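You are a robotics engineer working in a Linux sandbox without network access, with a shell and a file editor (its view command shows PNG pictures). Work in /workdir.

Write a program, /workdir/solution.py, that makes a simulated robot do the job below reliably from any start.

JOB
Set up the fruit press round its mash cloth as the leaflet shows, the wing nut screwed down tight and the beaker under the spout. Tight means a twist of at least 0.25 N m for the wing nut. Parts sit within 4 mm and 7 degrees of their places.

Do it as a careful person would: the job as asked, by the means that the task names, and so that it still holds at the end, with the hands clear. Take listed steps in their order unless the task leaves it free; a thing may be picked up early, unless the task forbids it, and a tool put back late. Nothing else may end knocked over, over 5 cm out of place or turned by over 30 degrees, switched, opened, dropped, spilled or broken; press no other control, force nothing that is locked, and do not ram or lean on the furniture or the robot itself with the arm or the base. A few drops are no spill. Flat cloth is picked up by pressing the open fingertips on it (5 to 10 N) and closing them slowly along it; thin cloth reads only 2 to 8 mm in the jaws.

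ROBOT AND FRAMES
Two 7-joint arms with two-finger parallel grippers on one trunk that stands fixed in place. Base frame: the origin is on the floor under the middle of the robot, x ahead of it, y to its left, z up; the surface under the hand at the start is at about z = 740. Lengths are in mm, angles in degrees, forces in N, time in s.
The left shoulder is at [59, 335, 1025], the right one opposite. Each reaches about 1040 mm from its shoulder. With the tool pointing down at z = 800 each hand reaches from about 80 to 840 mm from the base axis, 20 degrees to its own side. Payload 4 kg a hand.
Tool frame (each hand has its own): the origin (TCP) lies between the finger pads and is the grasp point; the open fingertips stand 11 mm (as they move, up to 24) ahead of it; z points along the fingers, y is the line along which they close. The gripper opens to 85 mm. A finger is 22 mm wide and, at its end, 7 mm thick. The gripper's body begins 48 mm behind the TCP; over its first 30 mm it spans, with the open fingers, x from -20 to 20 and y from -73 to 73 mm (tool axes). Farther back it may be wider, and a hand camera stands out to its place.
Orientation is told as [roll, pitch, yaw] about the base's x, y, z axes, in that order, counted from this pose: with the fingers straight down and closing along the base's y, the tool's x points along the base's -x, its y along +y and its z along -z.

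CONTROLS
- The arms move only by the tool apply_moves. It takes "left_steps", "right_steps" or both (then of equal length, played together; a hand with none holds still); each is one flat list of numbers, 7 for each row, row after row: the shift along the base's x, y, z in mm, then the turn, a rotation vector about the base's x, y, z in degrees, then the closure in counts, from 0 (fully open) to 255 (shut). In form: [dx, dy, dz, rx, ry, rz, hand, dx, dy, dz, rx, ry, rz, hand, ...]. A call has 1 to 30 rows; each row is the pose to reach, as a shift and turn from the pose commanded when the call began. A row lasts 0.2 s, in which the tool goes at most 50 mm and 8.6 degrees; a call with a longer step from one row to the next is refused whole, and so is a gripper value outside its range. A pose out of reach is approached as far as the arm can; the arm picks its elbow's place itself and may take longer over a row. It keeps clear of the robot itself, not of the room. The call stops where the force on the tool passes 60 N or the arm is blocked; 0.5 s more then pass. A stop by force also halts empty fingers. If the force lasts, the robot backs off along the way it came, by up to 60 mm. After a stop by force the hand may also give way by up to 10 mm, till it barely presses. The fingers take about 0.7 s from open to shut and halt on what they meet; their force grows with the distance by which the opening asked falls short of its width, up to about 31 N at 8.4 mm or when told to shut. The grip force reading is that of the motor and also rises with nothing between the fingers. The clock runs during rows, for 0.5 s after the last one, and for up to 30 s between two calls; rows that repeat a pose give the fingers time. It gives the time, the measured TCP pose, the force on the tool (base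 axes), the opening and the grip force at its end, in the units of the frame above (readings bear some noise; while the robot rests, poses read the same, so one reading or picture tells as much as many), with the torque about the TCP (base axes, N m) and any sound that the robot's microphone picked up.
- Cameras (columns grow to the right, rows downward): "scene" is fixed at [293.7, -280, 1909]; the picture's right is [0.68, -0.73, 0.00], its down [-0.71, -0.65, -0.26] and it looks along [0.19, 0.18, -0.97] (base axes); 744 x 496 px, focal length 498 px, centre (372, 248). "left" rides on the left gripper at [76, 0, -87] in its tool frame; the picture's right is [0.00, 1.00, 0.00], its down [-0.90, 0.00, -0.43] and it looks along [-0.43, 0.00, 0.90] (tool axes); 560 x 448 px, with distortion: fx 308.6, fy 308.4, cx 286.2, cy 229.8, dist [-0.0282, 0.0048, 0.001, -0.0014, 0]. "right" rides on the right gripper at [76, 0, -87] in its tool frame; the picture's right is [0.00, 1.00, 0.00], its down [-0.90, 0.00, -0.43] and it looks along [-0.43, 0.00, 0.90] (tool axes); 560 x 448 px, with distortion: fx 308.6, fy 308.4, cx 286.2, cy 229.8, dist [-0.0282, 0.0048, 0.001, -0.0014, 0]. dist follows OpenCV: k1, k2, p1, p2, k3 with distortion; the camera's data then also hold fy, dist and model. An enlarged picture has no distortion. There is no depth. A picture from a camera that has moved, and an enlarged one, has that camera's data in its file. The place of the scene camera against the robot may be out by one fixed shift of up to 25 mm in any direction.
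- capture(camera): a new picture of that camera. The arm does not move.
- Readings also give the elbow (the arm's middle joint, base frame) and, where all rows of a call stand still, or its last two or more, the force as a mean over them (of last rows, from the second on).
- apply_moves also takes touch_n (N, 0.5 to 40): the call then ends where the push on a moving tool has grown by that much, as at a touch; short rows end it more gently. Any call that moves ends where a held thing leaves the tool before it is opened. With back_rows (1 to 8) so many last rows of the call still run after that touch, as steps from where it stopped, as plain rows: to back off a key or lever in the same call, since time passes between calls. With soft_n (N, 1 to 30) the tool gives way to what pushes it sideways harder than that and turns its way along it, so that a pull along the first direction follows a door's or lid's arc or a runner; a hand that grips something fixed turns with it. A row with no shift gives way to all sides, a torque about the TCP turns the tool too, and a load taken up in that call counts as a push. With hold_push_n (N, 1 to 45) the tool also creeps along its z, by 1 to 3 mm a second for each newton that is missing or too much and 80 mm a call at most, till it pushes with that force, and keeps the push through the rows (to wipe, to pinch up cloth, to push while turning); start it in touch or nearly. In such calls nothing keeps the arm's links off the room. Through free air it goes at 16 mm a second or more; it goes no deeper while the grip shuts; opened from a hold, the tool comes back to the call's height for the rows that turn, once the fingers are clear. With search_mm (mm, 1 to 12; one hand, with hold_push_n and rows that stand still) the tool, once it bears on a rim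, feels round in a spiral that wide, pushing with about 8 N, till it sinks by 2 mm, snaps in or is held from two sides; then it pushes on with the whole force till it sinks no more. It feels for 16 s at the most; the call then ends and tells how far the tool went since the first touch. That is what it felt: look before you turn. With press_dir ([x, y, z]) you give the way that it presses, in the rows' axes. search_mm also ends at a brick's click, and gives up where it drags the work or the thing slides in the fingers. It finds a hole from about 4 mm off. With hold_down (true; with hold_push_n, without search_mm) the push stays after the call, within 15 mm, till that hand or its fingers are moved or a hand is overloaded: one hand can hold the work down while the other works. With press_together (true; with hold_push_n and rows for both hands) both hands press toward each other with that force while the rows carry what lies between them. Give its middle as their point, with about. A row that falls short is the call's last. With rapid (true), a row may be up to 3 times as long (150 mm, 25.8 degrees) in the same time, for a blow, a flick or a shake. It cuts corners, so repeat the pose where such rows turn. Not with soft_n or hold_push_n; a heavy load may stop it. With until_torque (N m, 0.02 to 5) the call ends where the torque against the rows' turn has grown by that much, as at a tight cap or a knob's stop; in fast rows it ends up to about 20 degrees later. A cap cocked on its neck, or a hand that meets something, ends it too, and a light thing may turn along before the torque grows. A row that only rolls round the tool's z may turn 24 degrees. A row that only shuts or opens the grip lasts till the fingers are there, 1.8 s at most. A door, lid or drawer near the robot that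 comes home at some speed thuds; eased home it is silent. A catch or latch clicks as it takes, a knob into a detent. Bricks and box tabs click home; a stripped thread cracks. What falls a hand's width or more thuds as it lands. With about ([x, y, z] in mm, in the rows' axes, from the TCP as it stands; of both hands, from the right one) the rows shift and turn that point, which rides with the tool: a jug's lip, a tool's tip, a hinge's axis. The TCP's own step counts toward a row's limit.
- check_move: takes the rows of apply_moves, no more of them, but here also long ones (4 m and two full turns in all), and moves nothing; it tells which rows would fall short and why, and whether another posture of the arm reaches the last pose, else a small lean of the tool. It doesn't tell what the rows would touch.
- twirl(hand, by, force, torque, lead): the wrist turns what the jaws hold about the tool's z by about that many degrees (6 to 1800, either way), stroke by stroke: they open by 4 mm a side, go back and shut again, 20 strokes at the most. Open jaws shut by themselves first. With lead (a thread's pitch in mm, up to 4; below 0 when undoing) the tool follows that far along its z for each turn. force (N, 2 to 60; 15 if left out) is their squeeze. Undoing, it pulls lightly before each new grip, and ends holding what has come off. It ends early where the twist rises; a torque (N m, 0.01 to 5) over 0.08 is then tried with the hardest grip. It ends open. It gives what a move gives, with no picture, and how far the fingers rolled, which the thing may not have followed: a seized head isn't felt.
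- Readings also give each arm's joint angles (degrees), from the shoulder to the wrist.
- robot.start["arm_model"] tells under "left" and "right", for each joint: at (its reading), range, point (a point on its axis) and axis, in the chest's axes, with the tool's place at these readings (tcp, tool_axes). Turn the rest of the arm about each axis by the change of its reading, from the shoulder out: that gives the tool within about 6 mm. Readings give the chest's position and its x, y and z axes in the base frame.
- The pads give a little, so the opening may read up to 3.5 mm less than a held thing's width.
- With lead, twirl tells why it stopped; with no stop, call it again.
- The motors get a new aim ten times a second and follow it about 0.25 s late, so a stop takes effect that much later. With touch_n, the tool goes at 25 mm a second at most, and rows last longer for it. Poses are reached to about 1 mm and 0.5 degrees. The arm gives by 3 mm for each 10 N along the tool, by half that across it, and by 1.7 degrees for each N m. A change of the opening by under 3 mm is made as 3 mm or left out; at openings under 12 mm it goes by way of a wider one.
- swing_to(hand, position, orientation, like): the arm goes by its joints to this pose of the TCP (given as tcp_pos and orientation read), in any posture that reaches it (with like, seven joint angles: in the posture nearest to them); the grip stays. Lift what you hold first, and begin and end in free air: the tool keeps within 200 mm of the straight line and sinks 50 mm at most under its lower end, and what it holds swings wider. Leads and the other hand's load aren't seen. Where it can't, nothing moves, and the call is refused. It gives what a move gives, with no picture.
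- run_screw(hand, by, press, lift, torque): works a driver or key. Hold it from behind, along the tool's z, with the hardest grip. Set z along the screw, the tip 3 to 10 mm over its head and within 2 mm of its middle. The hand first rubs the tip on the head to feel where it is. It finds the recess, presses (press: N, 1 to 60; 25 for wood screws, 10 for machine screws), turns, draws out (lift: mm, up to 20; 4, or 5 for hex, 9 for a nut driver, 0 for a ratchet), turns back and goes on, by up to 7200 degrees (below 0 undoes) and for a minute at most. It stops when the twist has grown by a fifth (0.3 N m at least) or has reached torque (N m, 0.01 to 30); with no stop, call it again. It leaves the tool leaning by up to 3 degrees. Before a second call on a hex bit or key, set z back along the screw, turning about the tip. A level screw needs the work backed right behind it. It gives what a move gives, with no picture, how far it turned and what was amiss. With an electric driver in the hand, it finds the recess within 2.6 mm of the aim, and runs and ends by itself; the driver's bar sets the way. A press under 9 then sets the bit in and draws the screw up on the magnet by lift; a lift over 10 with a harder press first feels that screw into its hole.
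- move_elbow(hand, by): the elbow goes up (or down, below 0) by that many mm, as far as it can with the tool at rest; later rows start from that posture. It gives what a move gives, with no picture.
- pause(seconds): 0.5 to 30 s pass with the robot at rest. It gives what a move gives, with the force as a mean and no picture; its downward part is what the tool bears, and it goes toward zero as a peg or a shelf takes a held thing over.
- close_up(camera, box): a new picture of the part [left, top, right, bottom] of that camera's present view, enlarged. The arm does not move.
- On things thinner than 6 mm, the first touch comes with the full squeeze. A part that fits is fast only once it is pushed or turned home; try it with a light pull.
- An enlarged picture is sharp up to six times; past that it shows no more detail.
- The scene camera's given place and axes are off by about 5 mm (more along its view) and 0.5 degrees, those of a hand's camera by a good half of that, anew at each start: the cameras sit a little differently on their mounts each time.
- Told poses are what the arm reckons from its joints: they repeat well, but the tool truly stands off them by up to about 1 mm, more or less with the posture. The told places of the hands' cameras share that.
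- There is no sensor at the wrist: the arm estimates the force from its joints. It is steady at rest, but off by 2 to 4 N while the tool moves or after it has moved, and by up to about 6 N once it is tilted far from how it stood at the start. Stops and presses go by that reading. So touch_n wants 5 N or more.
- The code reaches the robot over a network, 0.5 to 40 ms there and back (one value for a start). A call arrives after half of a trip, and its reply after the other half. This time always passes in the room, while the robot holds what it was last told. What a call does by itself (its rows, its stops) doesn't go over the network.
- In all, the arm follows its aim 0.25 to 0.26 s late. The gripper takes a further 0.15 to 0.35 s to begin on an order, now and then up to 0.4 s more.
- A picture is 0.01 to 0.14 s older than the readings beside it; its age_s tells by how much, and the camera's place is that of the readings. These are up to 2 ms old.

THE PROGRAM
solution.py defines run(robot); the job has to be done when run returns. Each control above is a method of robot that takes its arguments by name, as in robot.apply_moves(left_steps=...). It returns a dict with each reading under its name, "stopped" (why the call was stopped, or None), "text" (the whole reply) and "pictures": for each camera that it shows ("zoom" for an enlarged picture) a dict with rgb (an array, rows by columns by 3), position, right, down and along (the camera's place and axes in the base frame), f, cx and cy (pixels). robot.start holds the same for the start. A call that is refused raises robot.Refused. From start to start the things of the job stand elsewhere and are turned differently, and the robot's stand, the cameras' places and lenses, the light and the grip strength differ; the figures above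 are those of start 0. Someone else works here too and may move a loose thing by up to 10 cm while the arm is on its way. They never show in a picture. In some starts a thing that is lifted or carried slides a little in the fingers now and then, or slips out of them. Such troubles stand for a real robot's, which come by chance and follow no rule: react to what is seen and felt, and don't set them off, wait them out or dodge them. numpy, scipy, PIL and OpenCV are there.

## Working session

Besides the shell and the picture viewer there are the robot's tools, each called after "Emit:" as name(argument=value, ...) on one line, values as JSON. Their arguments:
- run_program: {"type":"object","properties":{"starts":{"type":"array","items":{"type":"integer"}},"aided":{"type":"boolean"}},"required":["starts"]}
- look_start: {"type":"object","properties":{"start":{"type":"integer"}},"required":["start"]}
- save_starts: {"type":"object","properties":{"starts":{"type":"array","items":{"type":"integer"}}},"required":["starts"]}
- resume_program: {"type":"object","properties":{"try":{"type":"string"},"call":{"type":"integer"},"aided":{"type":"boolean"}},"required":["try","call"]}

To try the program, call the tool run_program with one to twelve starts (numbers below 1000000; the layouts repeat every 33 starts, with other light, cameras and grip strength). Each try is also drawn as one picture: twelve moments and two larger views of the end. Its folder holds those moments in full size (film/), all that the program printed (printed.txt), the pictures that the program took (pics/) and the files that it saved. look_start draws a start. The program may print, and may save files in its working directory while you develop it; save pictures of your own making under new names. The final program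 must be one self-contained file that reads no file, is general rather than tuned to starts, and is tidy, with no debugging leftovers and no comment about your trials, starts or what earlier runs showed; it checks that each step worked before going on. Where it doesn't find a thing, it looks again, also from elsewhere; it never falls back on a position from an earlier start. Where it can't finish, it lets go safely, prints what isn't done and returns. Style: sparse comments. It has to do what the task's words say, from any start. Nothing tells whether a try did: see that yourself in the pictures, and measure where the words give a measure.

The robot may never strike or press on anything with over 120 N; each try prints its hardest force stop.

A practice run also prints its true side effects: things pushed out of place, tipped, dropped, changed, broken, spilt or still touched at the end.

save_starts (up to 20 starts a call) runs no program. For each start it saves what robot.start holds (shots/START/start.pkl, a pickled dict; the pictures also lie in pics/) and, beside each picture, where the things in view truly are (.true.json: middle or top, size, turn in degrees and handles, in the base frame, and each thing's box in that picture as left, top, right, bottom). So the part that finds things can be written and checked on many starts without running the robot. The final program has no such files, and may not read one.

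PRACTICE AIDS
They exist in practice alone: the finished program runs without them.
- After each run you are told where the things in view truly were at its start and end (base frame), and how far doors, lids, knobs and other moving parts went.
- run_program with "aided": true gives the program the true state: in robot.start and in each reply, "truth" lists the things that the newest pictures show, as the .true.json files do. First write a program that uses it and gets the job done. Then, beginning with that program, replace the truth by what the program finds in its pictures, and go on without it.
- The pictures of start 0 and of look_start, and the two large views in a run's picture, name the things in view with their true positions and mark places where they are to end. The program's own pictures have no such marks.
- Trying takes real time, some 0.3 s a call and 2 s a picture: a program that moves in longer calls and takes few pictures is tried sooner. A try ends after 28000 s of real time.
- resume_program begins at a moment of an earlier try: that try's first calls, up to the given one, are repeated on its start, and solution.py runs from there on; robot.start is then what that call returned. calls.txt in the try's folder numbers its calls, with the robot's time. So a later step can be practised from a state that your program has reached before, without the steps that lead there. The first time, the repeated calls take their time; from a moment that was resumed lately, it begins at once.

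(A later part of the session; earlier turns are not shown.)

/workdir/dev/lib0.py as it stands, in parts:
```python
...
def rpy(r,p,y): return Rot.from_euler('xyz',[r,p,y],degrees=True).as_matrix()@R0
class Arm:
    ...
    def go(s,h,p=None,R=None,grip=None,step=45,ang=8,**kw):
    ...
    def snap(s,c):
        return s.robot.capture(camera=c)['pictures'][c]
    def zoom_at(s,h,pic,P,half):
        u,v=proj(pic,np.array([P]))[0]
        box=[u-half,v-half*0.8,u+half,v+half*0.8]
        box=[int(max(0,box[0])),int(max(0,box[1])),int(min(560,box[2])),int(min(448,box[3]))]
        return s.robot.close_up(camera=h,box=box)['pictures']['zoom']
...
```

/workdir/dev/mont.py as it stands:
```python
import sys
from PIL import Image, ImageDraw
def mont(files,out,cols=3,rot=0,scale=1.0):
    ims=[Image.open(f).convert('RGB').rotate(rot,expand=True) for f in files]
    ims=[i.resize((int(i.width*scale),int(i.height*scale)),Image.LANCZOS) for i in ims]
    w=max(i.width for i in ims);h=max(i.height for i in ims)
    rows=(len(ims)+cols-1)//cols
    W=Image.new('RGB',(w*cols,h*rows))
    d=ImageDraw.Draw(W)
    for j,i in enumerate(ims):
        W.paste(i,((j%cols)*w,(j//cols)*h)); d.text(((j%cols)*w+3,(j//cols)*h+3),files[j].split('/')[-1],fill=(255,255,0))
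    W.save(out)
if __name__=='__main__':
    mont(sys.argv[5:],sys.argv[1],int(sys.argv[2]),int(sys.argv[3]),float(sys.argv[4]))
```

View /tmp/m.png

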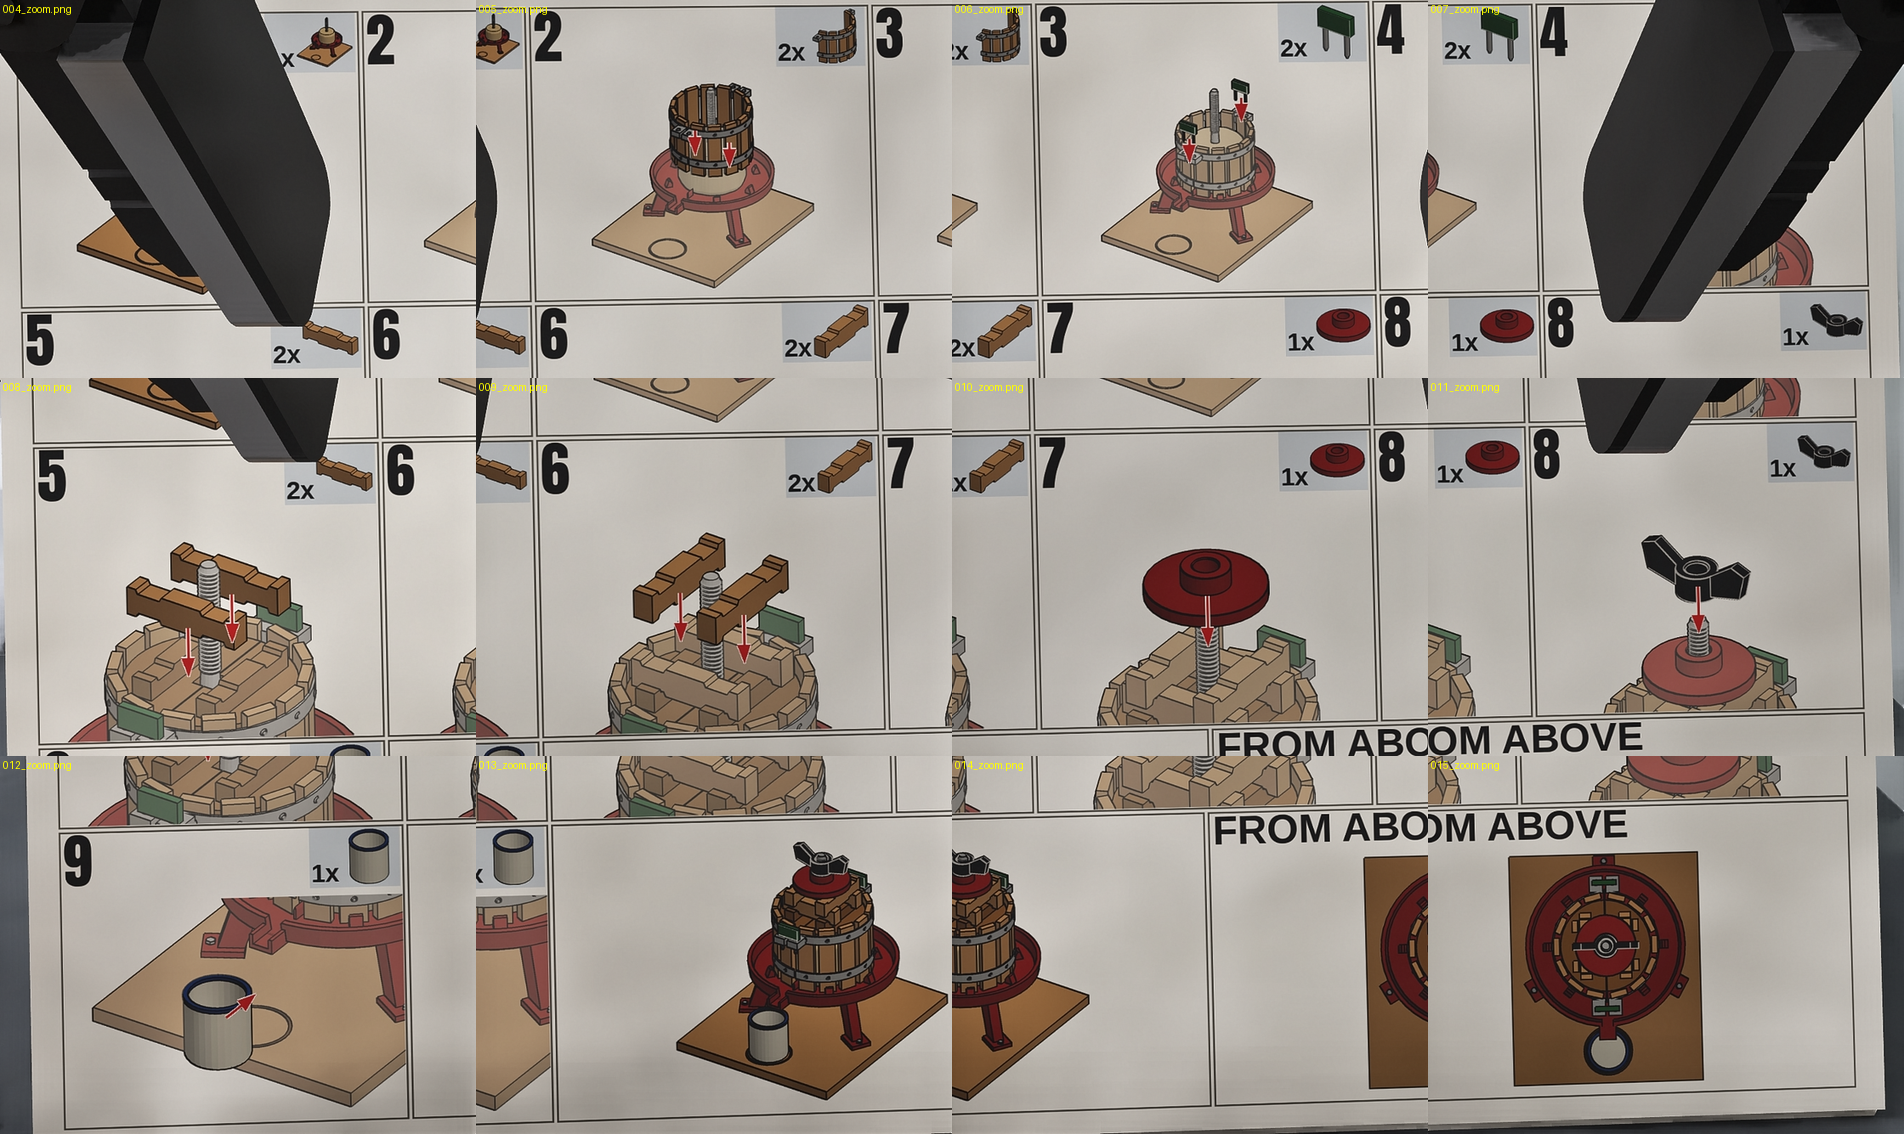

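```bash
cd /workdir; cat dev/lib0.py > solution.py; cat >> solution.py <<'E'
def run(robot):
    A=Arm(robot)
    A.go('right',[620,-396,1010],rpy(0,-10,0))
    c=np.array([871,-396,873.]); 
    def at(w,hh): return c+np.array([hh*0.6,w,hh*0.8])
    A.go('right',[700,-540,1030],rpy(0,-35,0))
    pic=A.snap('right')
    A.zoom_at('right',pic,at(-150,55),50)
    A.zoom_at('right',pic,at(-150,-25),50)
    A.go('right',[720,-520,930],rpy(0,-35,0))
    pic=A.snap('right')
    A.zoom_at('right',pic,at(-125,-100),60)
    A.go('right',[720,-390,950],rpy(0,-35,0))
    pic=A.snap('right')
    A.zoom_at('right',pic,at(0,-100),60)
    A.zoom_at('right',pic,at(50,-25),60)
    A.go('right',[720,-280,1000],rpy(0,-35,0))
    pic=A.snap('right')
    A.zoom_at('right',pic,at(150,-25),60)
    A.go('right',[720,-270,1050],rpy(0,-35,0))
    pic=A.snap('right')
    A.zoom_at('right',pic,at(150,60),60)
E
```

```text
(no output)
```

Emit:
run_program(starts=[0])

```text
start 0: the program ran to its end; ended at 10 s after 18 calls; force stops 0; side effects: none; picture: runs/004_start0/film.png
truly, at the start (base frame, mm): press base middle [626.0, -43.0, 863.0], turned -88.0 degrees; basket half middle [565.0, 147.0, 786.0], turned -82.0 degrees; locking staple middle [561.0, -223.0, 767.0], turned -107.0 degrees; basket half middle [635.0, 293.0, 786.0], turned 71.0 degrees; locking staple middle [542.0, -285.0, 767.0], turned -107.0 degrees; half board middle [402.0, 99.0, 753.0], turned -171.0 degrees; half board middle [433.0, 345.0, 753.0], turned -169.0 degrees; notched block middle [399.0, -41.0, 750.0], turned 79.0 degrees; notched block middle [452.0, -412.0, 750.0], turned -135.0 degrees; notched block middle [450.0, -255.0, 750.0], turned 156.0 degrees; notched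 block middle [519.0, -443.0, 750.0], turned 91.0 degrees; pressure plate middle [422.0, -517.0, 750.0], turned -137.0 degrees; juice beaker middle [690.0, -372.0, 766.0], turned 23.0 degrees; wing nut middle [566.0, -403.0, 755.0], turned -77.0 degrees; staple block middle [551.0, -254.0, 755.0], turned -107.0 degrees
truly, at the end (base frame, mm): press base middle [626.0, -43.0, 863.0], turned -88.0 degrees; basket half middle [565.0, 147.0, 786.0], turned -82.0 degrees; locking staple middle [561.0, -223.0, 767.0], turned -107.0 degrees; basket half middle [635.0, 293.0, 786.0], turned 71.0 degrees; locking staple middle [542.0, -285.0, 767.0], turned -107.0 degrees; half board middle [402.0, 99.0, 753.0], turned -171.0 degrees; half board middle [433.0, 345.0, 753.0], turned -169.0 degrees; notched block middle [399.0, -41.0, 750.0], turned 79.0 degrees; notched block middle [450.0, -255.0, 750.0], turned 156.0 degrees; notched block middle [519.0, -443.0, 750.0], turned 91.0 degrees; pressure plate middle [422.0, -517.0, 750.0], turned -137.0 degrees; juice beaker middle [690.0, -372.0, 766.0], turned 23.0 degrees; leaflet middle [871.0, -396.0, 873.0], turned -88.0 degrees; staple block middle [551.0, -254.0, 755.0], turned -107.0 degrees
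right [ 620. -396. 1010.] -> [619.6, -395.2, 1010.9] [0.1, -9.9, 0.1] F [-1.2, 0.0, 1.2] gap 85.2 J [-30.5, 35.3, -42.1, 73.6, 25.0, 69.9, 169.3] None ["right joints allow a turn about the tool's z of: [360.0, -20.0]"]
right [ 700. -540. 1030.] -> [700.5, -539.9, 1029.3] [0.1, -34.9, 0.0] F [0.3, 0.4, -2.0] gap 85.2 J [-56.5, 45.0, -64.2, 77.7, 45.0, 46.7, 171.4] None ["right joints allow a turn about the tool's z of: [360.0, -10.0]"]
right [ 720. -520.  930.] -> [720.0, -521.5, 930.0] [-0.3, -35.1, 0.1] F [0.6, 0.2, -0.6] gap 85.2 J [-50.3, 49.6, -53.9, 84.8, 53.4, 33.0, 161.8] None ["right joints allow a turn about the tool's z of: [360.0, -20.0]"]
right [ 720. -390.  950.] -> [719.6, -388.2, 950.5] [0.0, -35.1, -0.1] F [0.5, 2.6, -0.7] gap 85.2 J [-34.8, 41.2, -47.1, 90.7, 55.9, 31.5, 142.9] None ["right joints allow a turn about the tool's z of: [360.0, -40.0]"]
right [ 720. -280. 1000.] -> [720.3, -281.6, 1000.0] [-0.1, -35.1, -0.2] F [1.1, 1.0, -2.6] gap 85.2 J [-21.8, 36.9, -46.6, 86.3, 53.8, 40.4, 134.9] None ["right joints allow a turn about the tool's z of: [360.0, -50.0]"]
right [ 720. -270. 1050.] -> [719.5, -269.9, 1049.7] [0.0, -35.0, 0.3] F [0.2, 1.1, -1.7] gap 85.2 J [-22.1, 35.1, -50.4, 80.7, 49.2, 47.4, 140.3] None ["right joints allow a turn about the tool's z of: [360.0, -40.0]"]
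```

```bash
cd /workdir; python3 dev/mont.py /tmp/m.png 3 180 1.1 runs/004_start0/pics/*zoom.png
```

```text
(no output)
```

View /tmp/m.png

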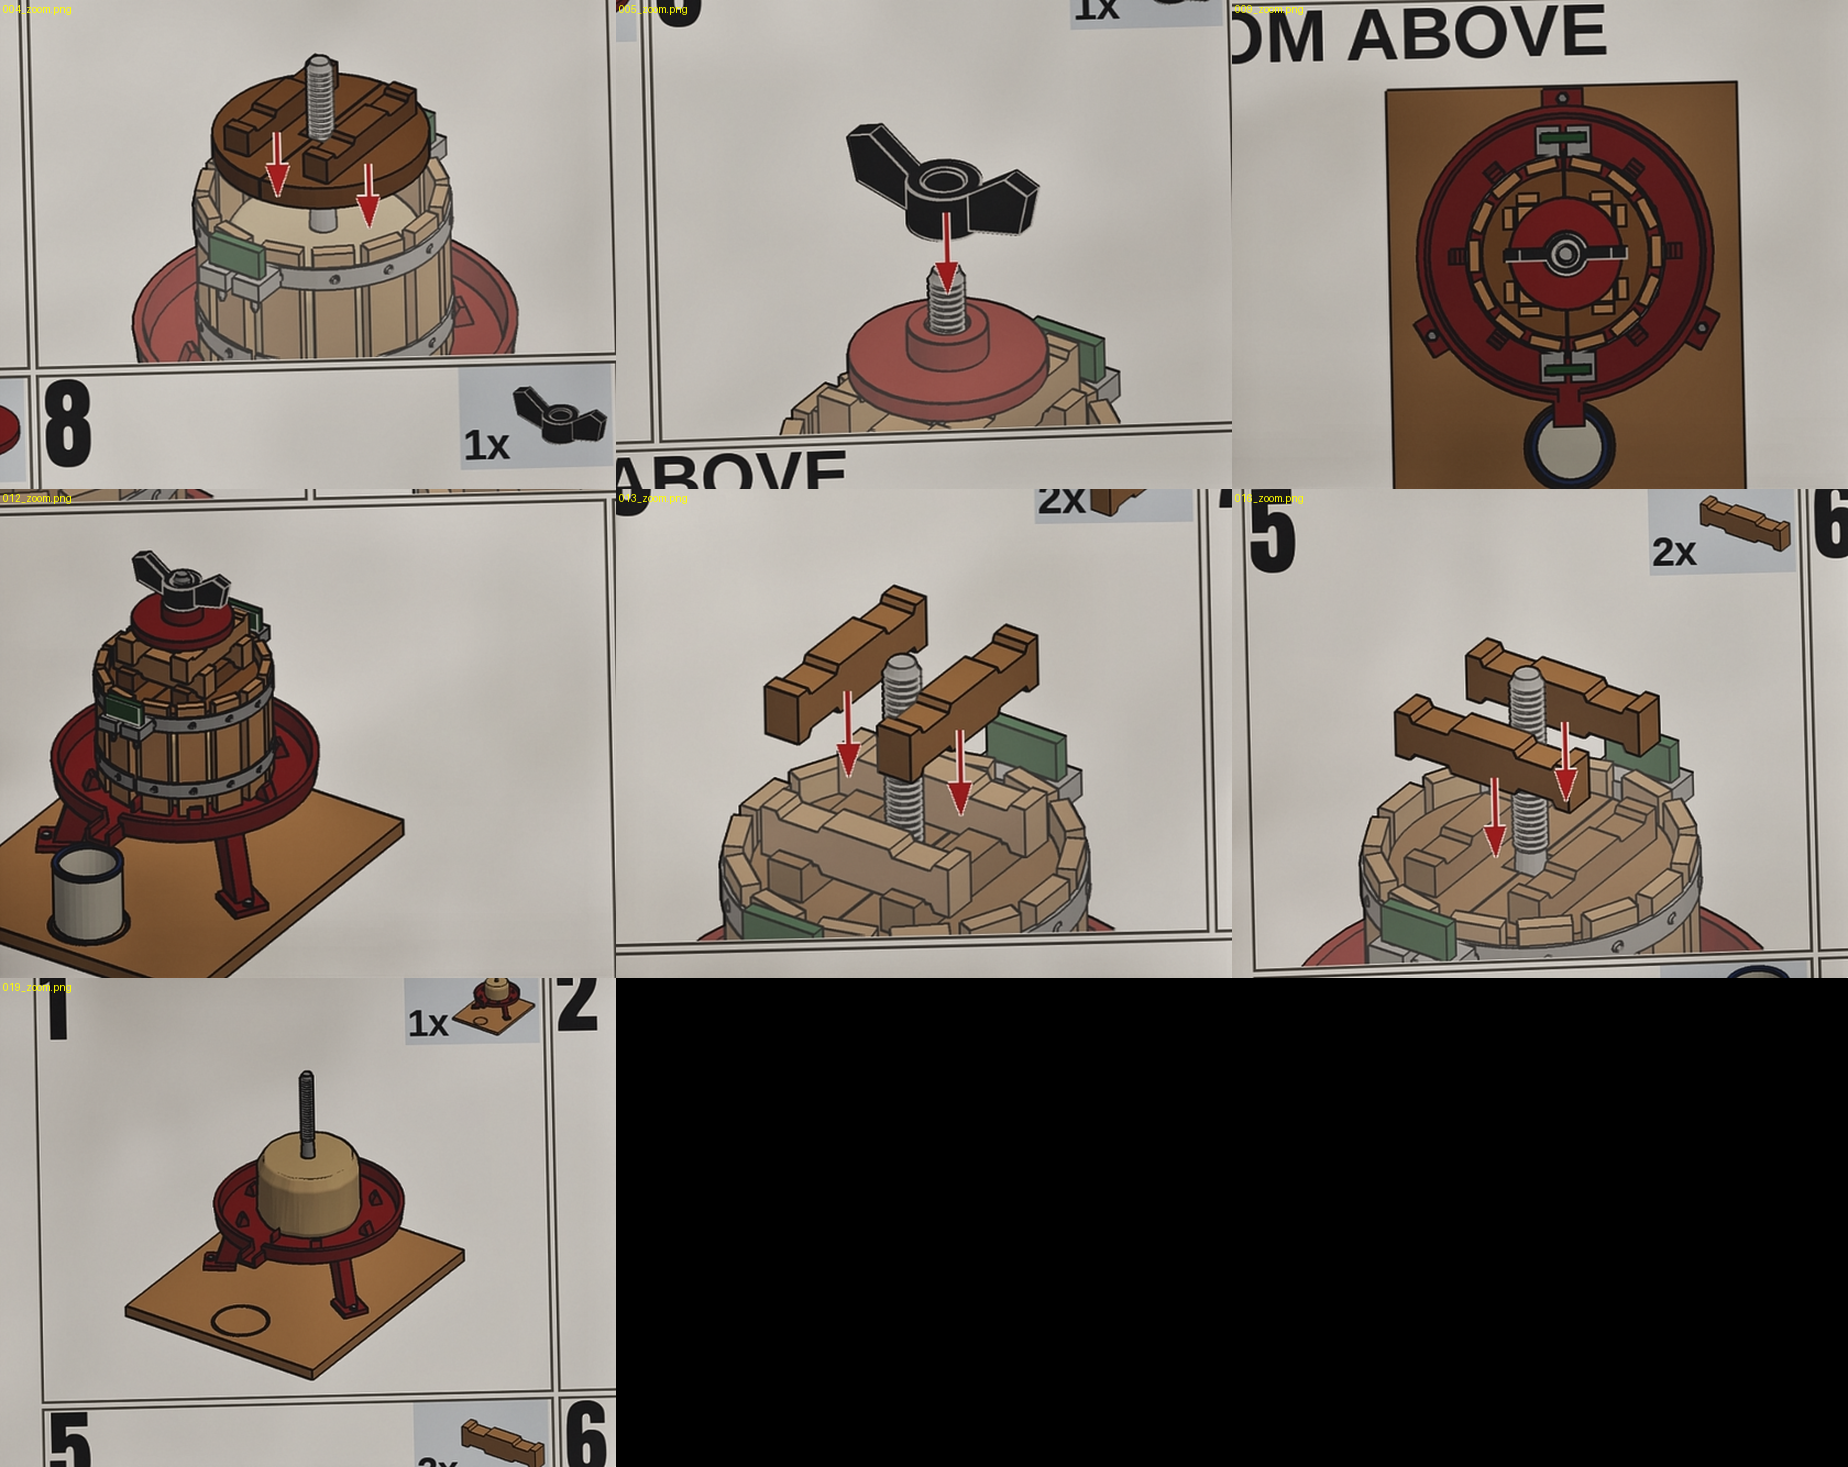

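```bash
cd /workdir; cat >> dev/lib0.py <<'E'
CAM=np.array([76.,0,-87]); CAMZ=np.array([-0.4305,0,0.9026])
def view_pose(P,dist,yaw,elev,off=0):
    """camera looks at P from dist, elev degrees above the horizon, heading yaw; P appears off degrees above picture centre"""
    pitch=25.5-(90-elev)-off
    R=rpy(0,pitch,yaw)
    d=Rot.from_euler('z',yaw,degrees=True).apply([np.cos(np.radians(elev)),0,-np.sin(np.radians(elev))])
    cam=np.array(P,float)-dist*d
    return cam-R@CAM,R
def shoot(A,h,P,dist,yaw,elev,size,off=10,tag=''):
    p,R=view_pose(P,dist,yaw,elev,off)
    A.go(h,p,R)
    A.robot.pause(seconds=0.5)
    pic=A.snap(h)
    z=A.zoom_at(h,pic,P,size/dist*308/2)
    A.log.append((tag,pic,z,{k:v for k,v in A.s.items() if k!='pictures'}))
    return pic,z
E
cat dev/lib0.py > solution.py; cat >> solution.py <<'E'
def run(robot):
    A=Arm(robot)
    A.go('left',[350,420,1100])
    r='right'
    P=[645,-43,860]
    shoot(A,r,P,330,0,90,330,tag='base')
    shoot(A,r,P,350,0,55,330,tag='base')
    shoot(A,r,[645,-43,850],350,0,30,330,tag='base')
    A.zoom_at(r,A.log[-1][1],[645,-43,950],50)
    A.go(r,[480,-100,1080],rpy(0,0,-30))
    shoot(A,r,P,330,-60,75,330,tag='base')
    A.go(r,[480,-200,1050],rpy(0,0,0))
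    shoot(A,r,[551,-254,765],200,0,90,150,tag='staple')
    shoot(A,r,[551,-254,765],220,-17,45,150,tag='staple')
    shoot(A,r,[566,-403,755],200,0,90,110,tag='nut')
    shoot(A,r,[566,-403,755],220,0,40,110,tag='nut')
    shoot(A,r,[519,-443,755],200,0,90,110,tag='block')
    shoot(A,r,[519,-443,755],220,0,40,110,tag='block')
    shoot(A,r,[422,-517,750],200,0,90,110,tag='plate')
    shoot(A,r,[422,-517,750],220,-30,45,110,tag='plate')
    A.go(r,[500,-400,1000],rpy(0,0,0))
    shoot(A,r,[690,-372,766],220,0,45,110,tag='beaker')
    A.go(r,[400,-400,1100],rpy(0,0,0))
    l='left'
    shoot(A,l,[433,345,753],200,0,90,140,tag='board')
    shoot(A,l,[433,345,753],220,10,45,140,tag='board')
    A.go(l,[450,345,1000],rpy(0,0,0))
    shoot(A,l,[635,293,800],250,0,90,220,tag='basket')
    shoot(A,l,[635,293,790],250,0,45,220,tag='basket')
    shoot(A,l,[565,147,790],250,0,45,220,tag='basket')
    A.go(l,[500,300,1100],rpy(0,0,60))
    shoot(A,l,[635,293,790],280,70,55,220,tag='basket')
    pickle.dump(A.log,open('log.pkl','wb'))
E
```

```text
(no output)
```

Emit:
run_program(starts=[0])

```text
start 0: the program ran to its end; ended at 81 s after 84 calls; force stops 0; side effects: none; picture: runs/005_start0/film.png
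truly, at the start (base frame, mm): press base middle [626.0, -43.0, 863.0], turned -88.0 degrees; basket half middle [565.0, 147.0, 786.0], turned -82.0 degrees; locking staple middle [561.0, -223.0, 767.0], turned -107.0 degrees; basket half middle [635.0, 293.0, 786.0], turned 71.0 degrees; locking staple middle [542.0, -285.0, 767.0], turned -107.0 degrees; half board middle [402.0, 99.0, 753.0], turned -171.0 degrees; half board middle [433.0, 345.0, 753.0], turned -169.0 degrees; notched block middle [399.0, -41.0, 750.0], turned 79.0 degrees; notched block middle [452.0, -412.0, 750.0], turned -135.0 degrees; notched block middle [450.0, -255.0, 750.0], turned 156.0 degrees; notched block middle [519.0, -443.0, 750.0], turned 91.0 degrees; pressure plate middle [422.0, -517.0, 750.0], turned -137.0 degrees; juice beaker middle [690.0, -372.0, 766.0], turned 23.0 degrees; wing nut middle [566.0, -403.0, 755.0], turned -77.0 degrees; staple block middle [551.0, -254.0, 755.0], turned -107.0 degrees
truly, at the end (base frame, mm): press base middle [626.0, -43.0, 863.0], turned -88.0 degrees; basket half middle [565.0, 147.0, 786.0], turned -82.0 degrees; locking staple middle [561.0, -223.0, 767.0], turned -107.0 degrees; basket half middle [635.0, 293.0, 786.0], turned 71.0 degrees; locking staple middle [542.0, -285.0, 767.0], turned -107.0 degrees; half board middle [402.0, 99.0, 753.0], turned -171.0 degrees; half board middle [433.0, 345.0, 753.0], turned -169.0 degrees; notched block middle [399.0, -41.0, 750.0], turned 79.0 degrees; notched block middle [452.0, -412.0, 750.0], turned -135.0 degrees; notched block middle [450.0, -255.0, 750.0], turned 156.0 degrees; notched block middle [519.0, -443.0, 750.0], turned 91.0 degrees; pressure plate middle [422.0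, -517.0, 750.0], turned -137.0 degrees; juice beaker middle [690.0, -372.0, 766.0], turned 23.0 degrees; wing nut middle [566.0, -403.0, 755.0], turned -77.0 degrees; staple block middle [551.0, -254.0, 755.0], turned -107.0 degrees
[360.0, -40.0]"]
right [ 643.4 -372.   883.3] -> [643.6, -372.0, 882.9] [-0.1, -29.5, -0.2] F [0.6, 0.8, -1.3] gap 85.2 J [-36.6, 41.6, -48.4, 104.6, 69.5, 29.5, 125.9] None ["right joints allow a turn about the tool's z of: [360.0, -50.0]"]
right [ 400. -400. 1100.] -> [400.1, -400.2, 1100.6] [0.1, -0.6, 0.0] F [-0.1, 0.0, 0.1] gap 85.2 J [-73.0, 27.0, -92.6, 90.3, 27.1, 90.3, 160.6] None ["right joints allow a turn about the tool's z of: [360.0, -50.0]"]
left [483.  345.  848.9] -> [482.8, 345.4, 850.0] [-0.1, 15.4, 0.1] F [-1.1, -0.2, -1.5] gap 85.2 J [-33.8, 55.0, -60.2, 89.7, 41.4, 78.5, 145.1] None ["left joints allow a turn about the tool's z of: [50.0, -360.0]"]
left [387.1 336.9 870.3] -> [395.4, 337.3, 867.6] [0.6, -25.6, 8.9] F [-0.4, 1.6, -1.3] gap 85.2 J [-37.0, 18.4, -50.2, 144.7, 96.0, 22.2, 70.9] None ['left hand out of reach, approached as far as the arm can: row 6 (row 6: joint 4 at its end (1 is at the shoulder); short by 8.0 mm and 4.0 degrees)', "left joints allow a turn about the tool's z of: [100.0, -240.0]"]
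left [ 450.  345. 1000.] -> [449.6, 344.4, 999.9] [-0.4, -0.1, -0.1] F [-0.8, 1.1, -0.9] gap 85.2 J [-51.5, 33.0, -76.6, 97.8, 32.7, 75.8, 148.7] None ["left joints allow a turn about the tool's z of: [60.0, -360.0]"]
left [685.  293.  945.9] -> [676.2, 295.6, 947.7] [0.2, 14.9, 0.2] F [0.7, 0.4, 0.0] gap 85.2 J [-0.6, 70.2, -51.2, 10.7, 46.7, 117.7, 171.1] None ['left hand out of reach, approached as far as the arm can: row 6 (row 6: joint 6 at its end (1 is at the shoulder); short by 9.0 mm and 1.0 degrees)', "left joints allow a turn about the tool's z of: [0.0, -350.0]"]
left [567.2 293.  928.5] -> [566.8, 293.1, 929.2] [0.1, -29.8, -0.3] F [0.6, 1.7, -0.6] gap 85.2 J [-38.3, 33.8, -63.5, 115.5, 72.7, 37.8, 110.3] None ["left joints allow a turn about the tool's z of: [70.0, -360.0]"]
left [497.2 147.  928.5] -> [497.0, 147.1, 928.2] [-0.2, -29.3, 0.4] F [0.8, 2.5, 1.0] gap 85.2 J [-11.7, 30.3, -61.3, 118.2, 72.9, 47.1, 85.1] None ["left joints allow a turn about the tool's z of: [90.0, -360.0]"]
left [ 500.  300. 1100.] -> [500.5, 300.0, 1100.7] [-0.4, -0.1, 59.8] F [-0.1, 0.2, -0.9] gap 85.2 J [-33.6, 29.0, -64.6, 74.2, 26.1, 91.7, 93.4] None ["left joints allow a turn about the tool's z of: [110.0, -290.0]"]
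left [614.5 236.7 962.7] -> [614.5, 236.1, 962.6] [0.6, -19.3, 70.3] F [0.2, -0.2, -1.6] gap 85.2 J [-1.9, 45.7, -45.8, 69.7, 49.5, 85.3, 65.2] None ["left joints allow a turn about the tool's z of: [120.0, -310.0]"]
```

```bash
cd /workdir; ls runs/005_start0 runs/005_start0/pics | tr '\n' ' '; cut -c1-330 runs/005_start0/printed.txt | head -20; python3 dev/mont.py /tmp/m.png 3 180 1.1 $(ls runs/005_start0/pics/*zoom.png | head -9);  python3 dev/mont.py /tmp/m2.png 4 180 0.85 $(ls runs/005_start0/pics/*zoom.png | tail -n +10)
```

```text
runs/005_start0: calls.txt film film.png log.pkl pics printed.txt solution.py  runs/005_start0/pics: 000_left.json 000_left.png 000_right.json 000_right.png 000_scene.json 000_scene.png 005_right.json 005_right.png 006_zoom.json 006_zoom.png 009_right.json 009_right.png 010_zoom.json 010_zoom.png 014_right.json 014_right.png 015_zoom.json 015_zoom.png 016_zoom.json 016_zoom.png 021_right.json 021_right.png 022_zoom.json 022_zoom.png 027_right.json 027_right.png 028_zoom.json 028_zoom.png 031_right.json 031_right.png 032_zoom.json 032_zoom.png 036_right.json 036_right.png 037_zoom.json 037_zoom.png 040_right.json 040_right.png 041_zoom.json 041_zoom.png 045_right.json 045_right.png 046_zoom.json 046_zoom.png 049_right.json 049_right.png 050_zoom.json 050_zoom.png 054_right.json 054_right.png 055_zoom.json 055_zoom.png 059_right.json 059_right.png 060_zoom.json 060_zoom.png 065_right.json 065_right.png 066_zoom.json 066_zoom.png 071_left.json 071_left.png 072_zoom.json 072_zoom.png 075_left.json 075_left.png 076_zoom.json 076_zoom.png 081_left.json 081_left.png 082_zoom.json 082_zoom.png 086_left.json 086_left.png 087_zoom.json 087_zoom.png 090_left.json 090_left.png 091_zoom.json 091_zoom.png 096_left.json 096_left.png 097_zoom.json 097_zoom.png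 left [ 350.  420. 1100.] -> [350.2, 420.5, 1099.9] [-0.2, -0.2, -0.1] F [0.6, -0.8, 0.6] gap 85.2 J [-93.1, 21.1, -100.1, 96.3, 20.5, 87.5, 171.6] None ["left joints allow a turn about the tool's z of: [50.0, -360.0]"]
right [ 695.   -43.  1085.9] -> [583.8, -107.3, 1093.4] [0.0, 9.5, 0.0] F [-0.3, 0.1, 0.5] gap 85.2 J [15.9, 50.8, -28.8, 22.2, 18.5, 117.5, 151.1] None ['right hand out of reach, approached as far as the arm can: row 5 (row 5: joint 6 at its end (1 is at the shoulder); short by 4.0 mm and 0.0 degrees)', "right joints allow a tu
right [ 544.9  -43.  1090.1] -> [545.2, -44.3, 1090.4] [-0.1, -19.9, 0.2] F [0.0, 1.7, -0.5] gap 85.2 J [19.3, 25.4, -29.0, 72.2, 27.2, 72.0, 130.3] None ["right joints allow a turn about the tool's z of: [360.0, -50.0]"]
right [ 457.1  -43.  1016.2] -> [457.0, -41.7, 1015.9] [0.2, -44.3, -0.1] F [1.8, 0.1, -1.3] gap 85.2 J [52.4, 13.3, -6.3, 115.6, 62.7, 43.5, 76.9] None ["right joints allow a turn about the tool's z of: [260.0, -100.0]"]
right [ 480. -100. 1080.] -> [479.5, -100.2, 1081.0] [0.2, 0.1, -30.1] F [-0.3, -0.3, -1.0] gap 85.2 J [20.2, 23.8, -13.4, 70.6, 5.3, 86.1, 117.0] None ["right joints allow a turn about the tool's z of: [340.0, -100.0]"]
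right [ 639.9  -34.2 1091.1] -> [621.7, -42.1, 1088.6] [-0.2, 0.6, -56.4] F [-1.1, -0.4, 0.6] gap 85.2 J [26.6, 58.0, -6.0, 3.7, 5.1, 118.6, 96.3] None ['right hand out of reach, approached as far as the arm can: row 4 (row 4: joint 6 at its end (1 is at the shoulder); short by 21.0 mm and 4.0 degrees)', "right joints allow a tu
right [ 480. -200. 1050.] -> [479.8, -200.4, 1050.5] [0.0, 0.0, -0.1] F [-0.5, 0.4, 0.5] gap 85.2 J [2.6, 19.7, -20.6, 83.1, 6.9, 78.5, 156.4] None ["right joints allow a turn about the tool's z of: [360.0, -20.0]"]
right [ 601.  -254.   860.9] -> [601.5, -254.0, 860.1] [0.2, 15.4, 0.2] F [-0.1, 0.3, -0.8] gap 85.2 J [0.3, 54.3, -15.4, 58.6, 9.4, 83.5, 166.8] None ["right joints allow a turn about the tool's z of: [360.0, -20.0]"]
right [ 506.5 -240.4  882.3] -> [505.7, -240.2, 883.2] [0.1, -29.4, -17.3] F [-0.4, 1.3, -1.3] gap 85.2 J [43.1, 22.7, 24.7, 125.5, 40.5, 13.5, 102.9] None ["right joints allow a turn about the tool's z of: [360.0, -100.0]"]
right [ 616.  -403.   850.9] -> [616.5, -402.9, 851.4] [0.6, 15.2, 0.3] F [-0.8, -0.7, 1.0] gap 85.2 J [-16.5, 58.4, -25.3, 54.2, 20.8, 86.6, 175.7] None ["right joints allow a turn about the tool's z of: [360.0, 0.0]"]
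right [ 509.4 -403.   867.8] -> [509.0, -402.4, 867.5] [-0.3, -34.2, -0.1] F [0.4, 1.8, -0.9] gap 85.2 J [-9.2, 22.6, 6.8, 134.7, 44.9, -14.9, 147.5] None ["right joints allow a turn about the tool's z of: [360.0, -50.0]"]
right [ 569.  -443.   850.9] -> [568.7, -443.0, 850.3] [-0.1, 15.4, 0.1] F [-1.5, 0.0, -0.5] gap 85.2 J [-29.8, 57.5, -43.4, 66.5, 35.0, 84.7, 168.4] None ["right joints allow a turn about the tool's z of: [360.0, -10.0]"]
right [ 462.4 -443.   867.8] -> [462.6, -443.2, 868.3] [-0.2, -34.5, 0.0] F [0.5, 0.6, -1.4] gap 85.2 J [-73.4, 39.8, -67.3, 138.3, 118.1, 26.6, 90.1] None ["right joints allow a turn about the tool's z of: [280.0, -140.0]"]
right [ 472.  -517.   845.9] -> [472.7, -517.2, 845.5] [0.1, 15.5, -0.1] F [-0.1, 0.1, 0.7] gap 85.2 J [-49.2, 55.1, -54.9, 84.6, 43.6, 80.5, 166.7] None ["right joints allow a turn about the tool's z of: [360.0, -20.0]"]
right [ 381.7 -493.7  867.3] -> [381.0, -493.9, 867.6] [0.1, -29.4, -30.1] F [0.3, 0.7, -0.2] gap 85.2 J [-63.9, 21.1, -48.2, 144.9, 116.1, 21.8, 59.2] None ["right joints allow a turn about the tool's z of: [250.0, -110.0]"]
right [ 500. -400. 1000.] -> [500.2, -399.8, 1000.0] [0.1, 0.1, 0.0] F [0.0, 0.0, 0.3] gap 85.2 J [-48.9, 37.3, -69.1, 87.5, 35.0, 79.6, 157.4] None ["right joints allow a turn about the tool's z of: [360.0, -40.0]"]
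right [ 643.4 -372.   883.3] -> [643.6, -372.0, 882.9] [-0.1, -29.5, -0.2] F [0.6, 0.8, -1.3] gap 85.2 J [-36.6, 41.6, -48.4, 104.6, 69.5, 29.5, 125.9] None ["right joints allow a turn about the tool's z of: [360.0, -50.0]"]
right [ 400. -400. 1100.] -> [400.1, -400.2, 1100.6] [0.1, -0.6, 0.0] F [-0.1, 0.0, 0.1] gap 85.2 J [-73.0, 27.0, -92.6, 90.3, 27.1, 90.3, 160.6] None ["right joints allow a turn about the tool's z of: [360.0, -50.0]"]
left [483.  345.  848.9] -> [482.8, 345.4, 850.0] [-0.1, 15.4, 0.1] F [-1.1, -0.2, -1.5] gap 85.2 J [-33.8, 55.0, -60.2, 89.7, 41.4, 78.5, 145.1] None ["left joints allow a turn about the tool's z of: [50.0, -360.0]"]
left [387.1 336.9 870.3] -> [395.4, 337.3, 867.6] [0.6, -25.6, 8.9] F [-0.4, 1.6, -1.3] gap 85.2 J [-37.0, 18.4, -50.2, 144.7, 96.0, 22.2, 70.9] None ['left hand out of reach, approached as far as the arm can: row 6 (row 6: joint 4 at its end (1 is at the shoulder); short by 8.0 mm and 4.0 degrees)', "left joints allow a turn ab
```

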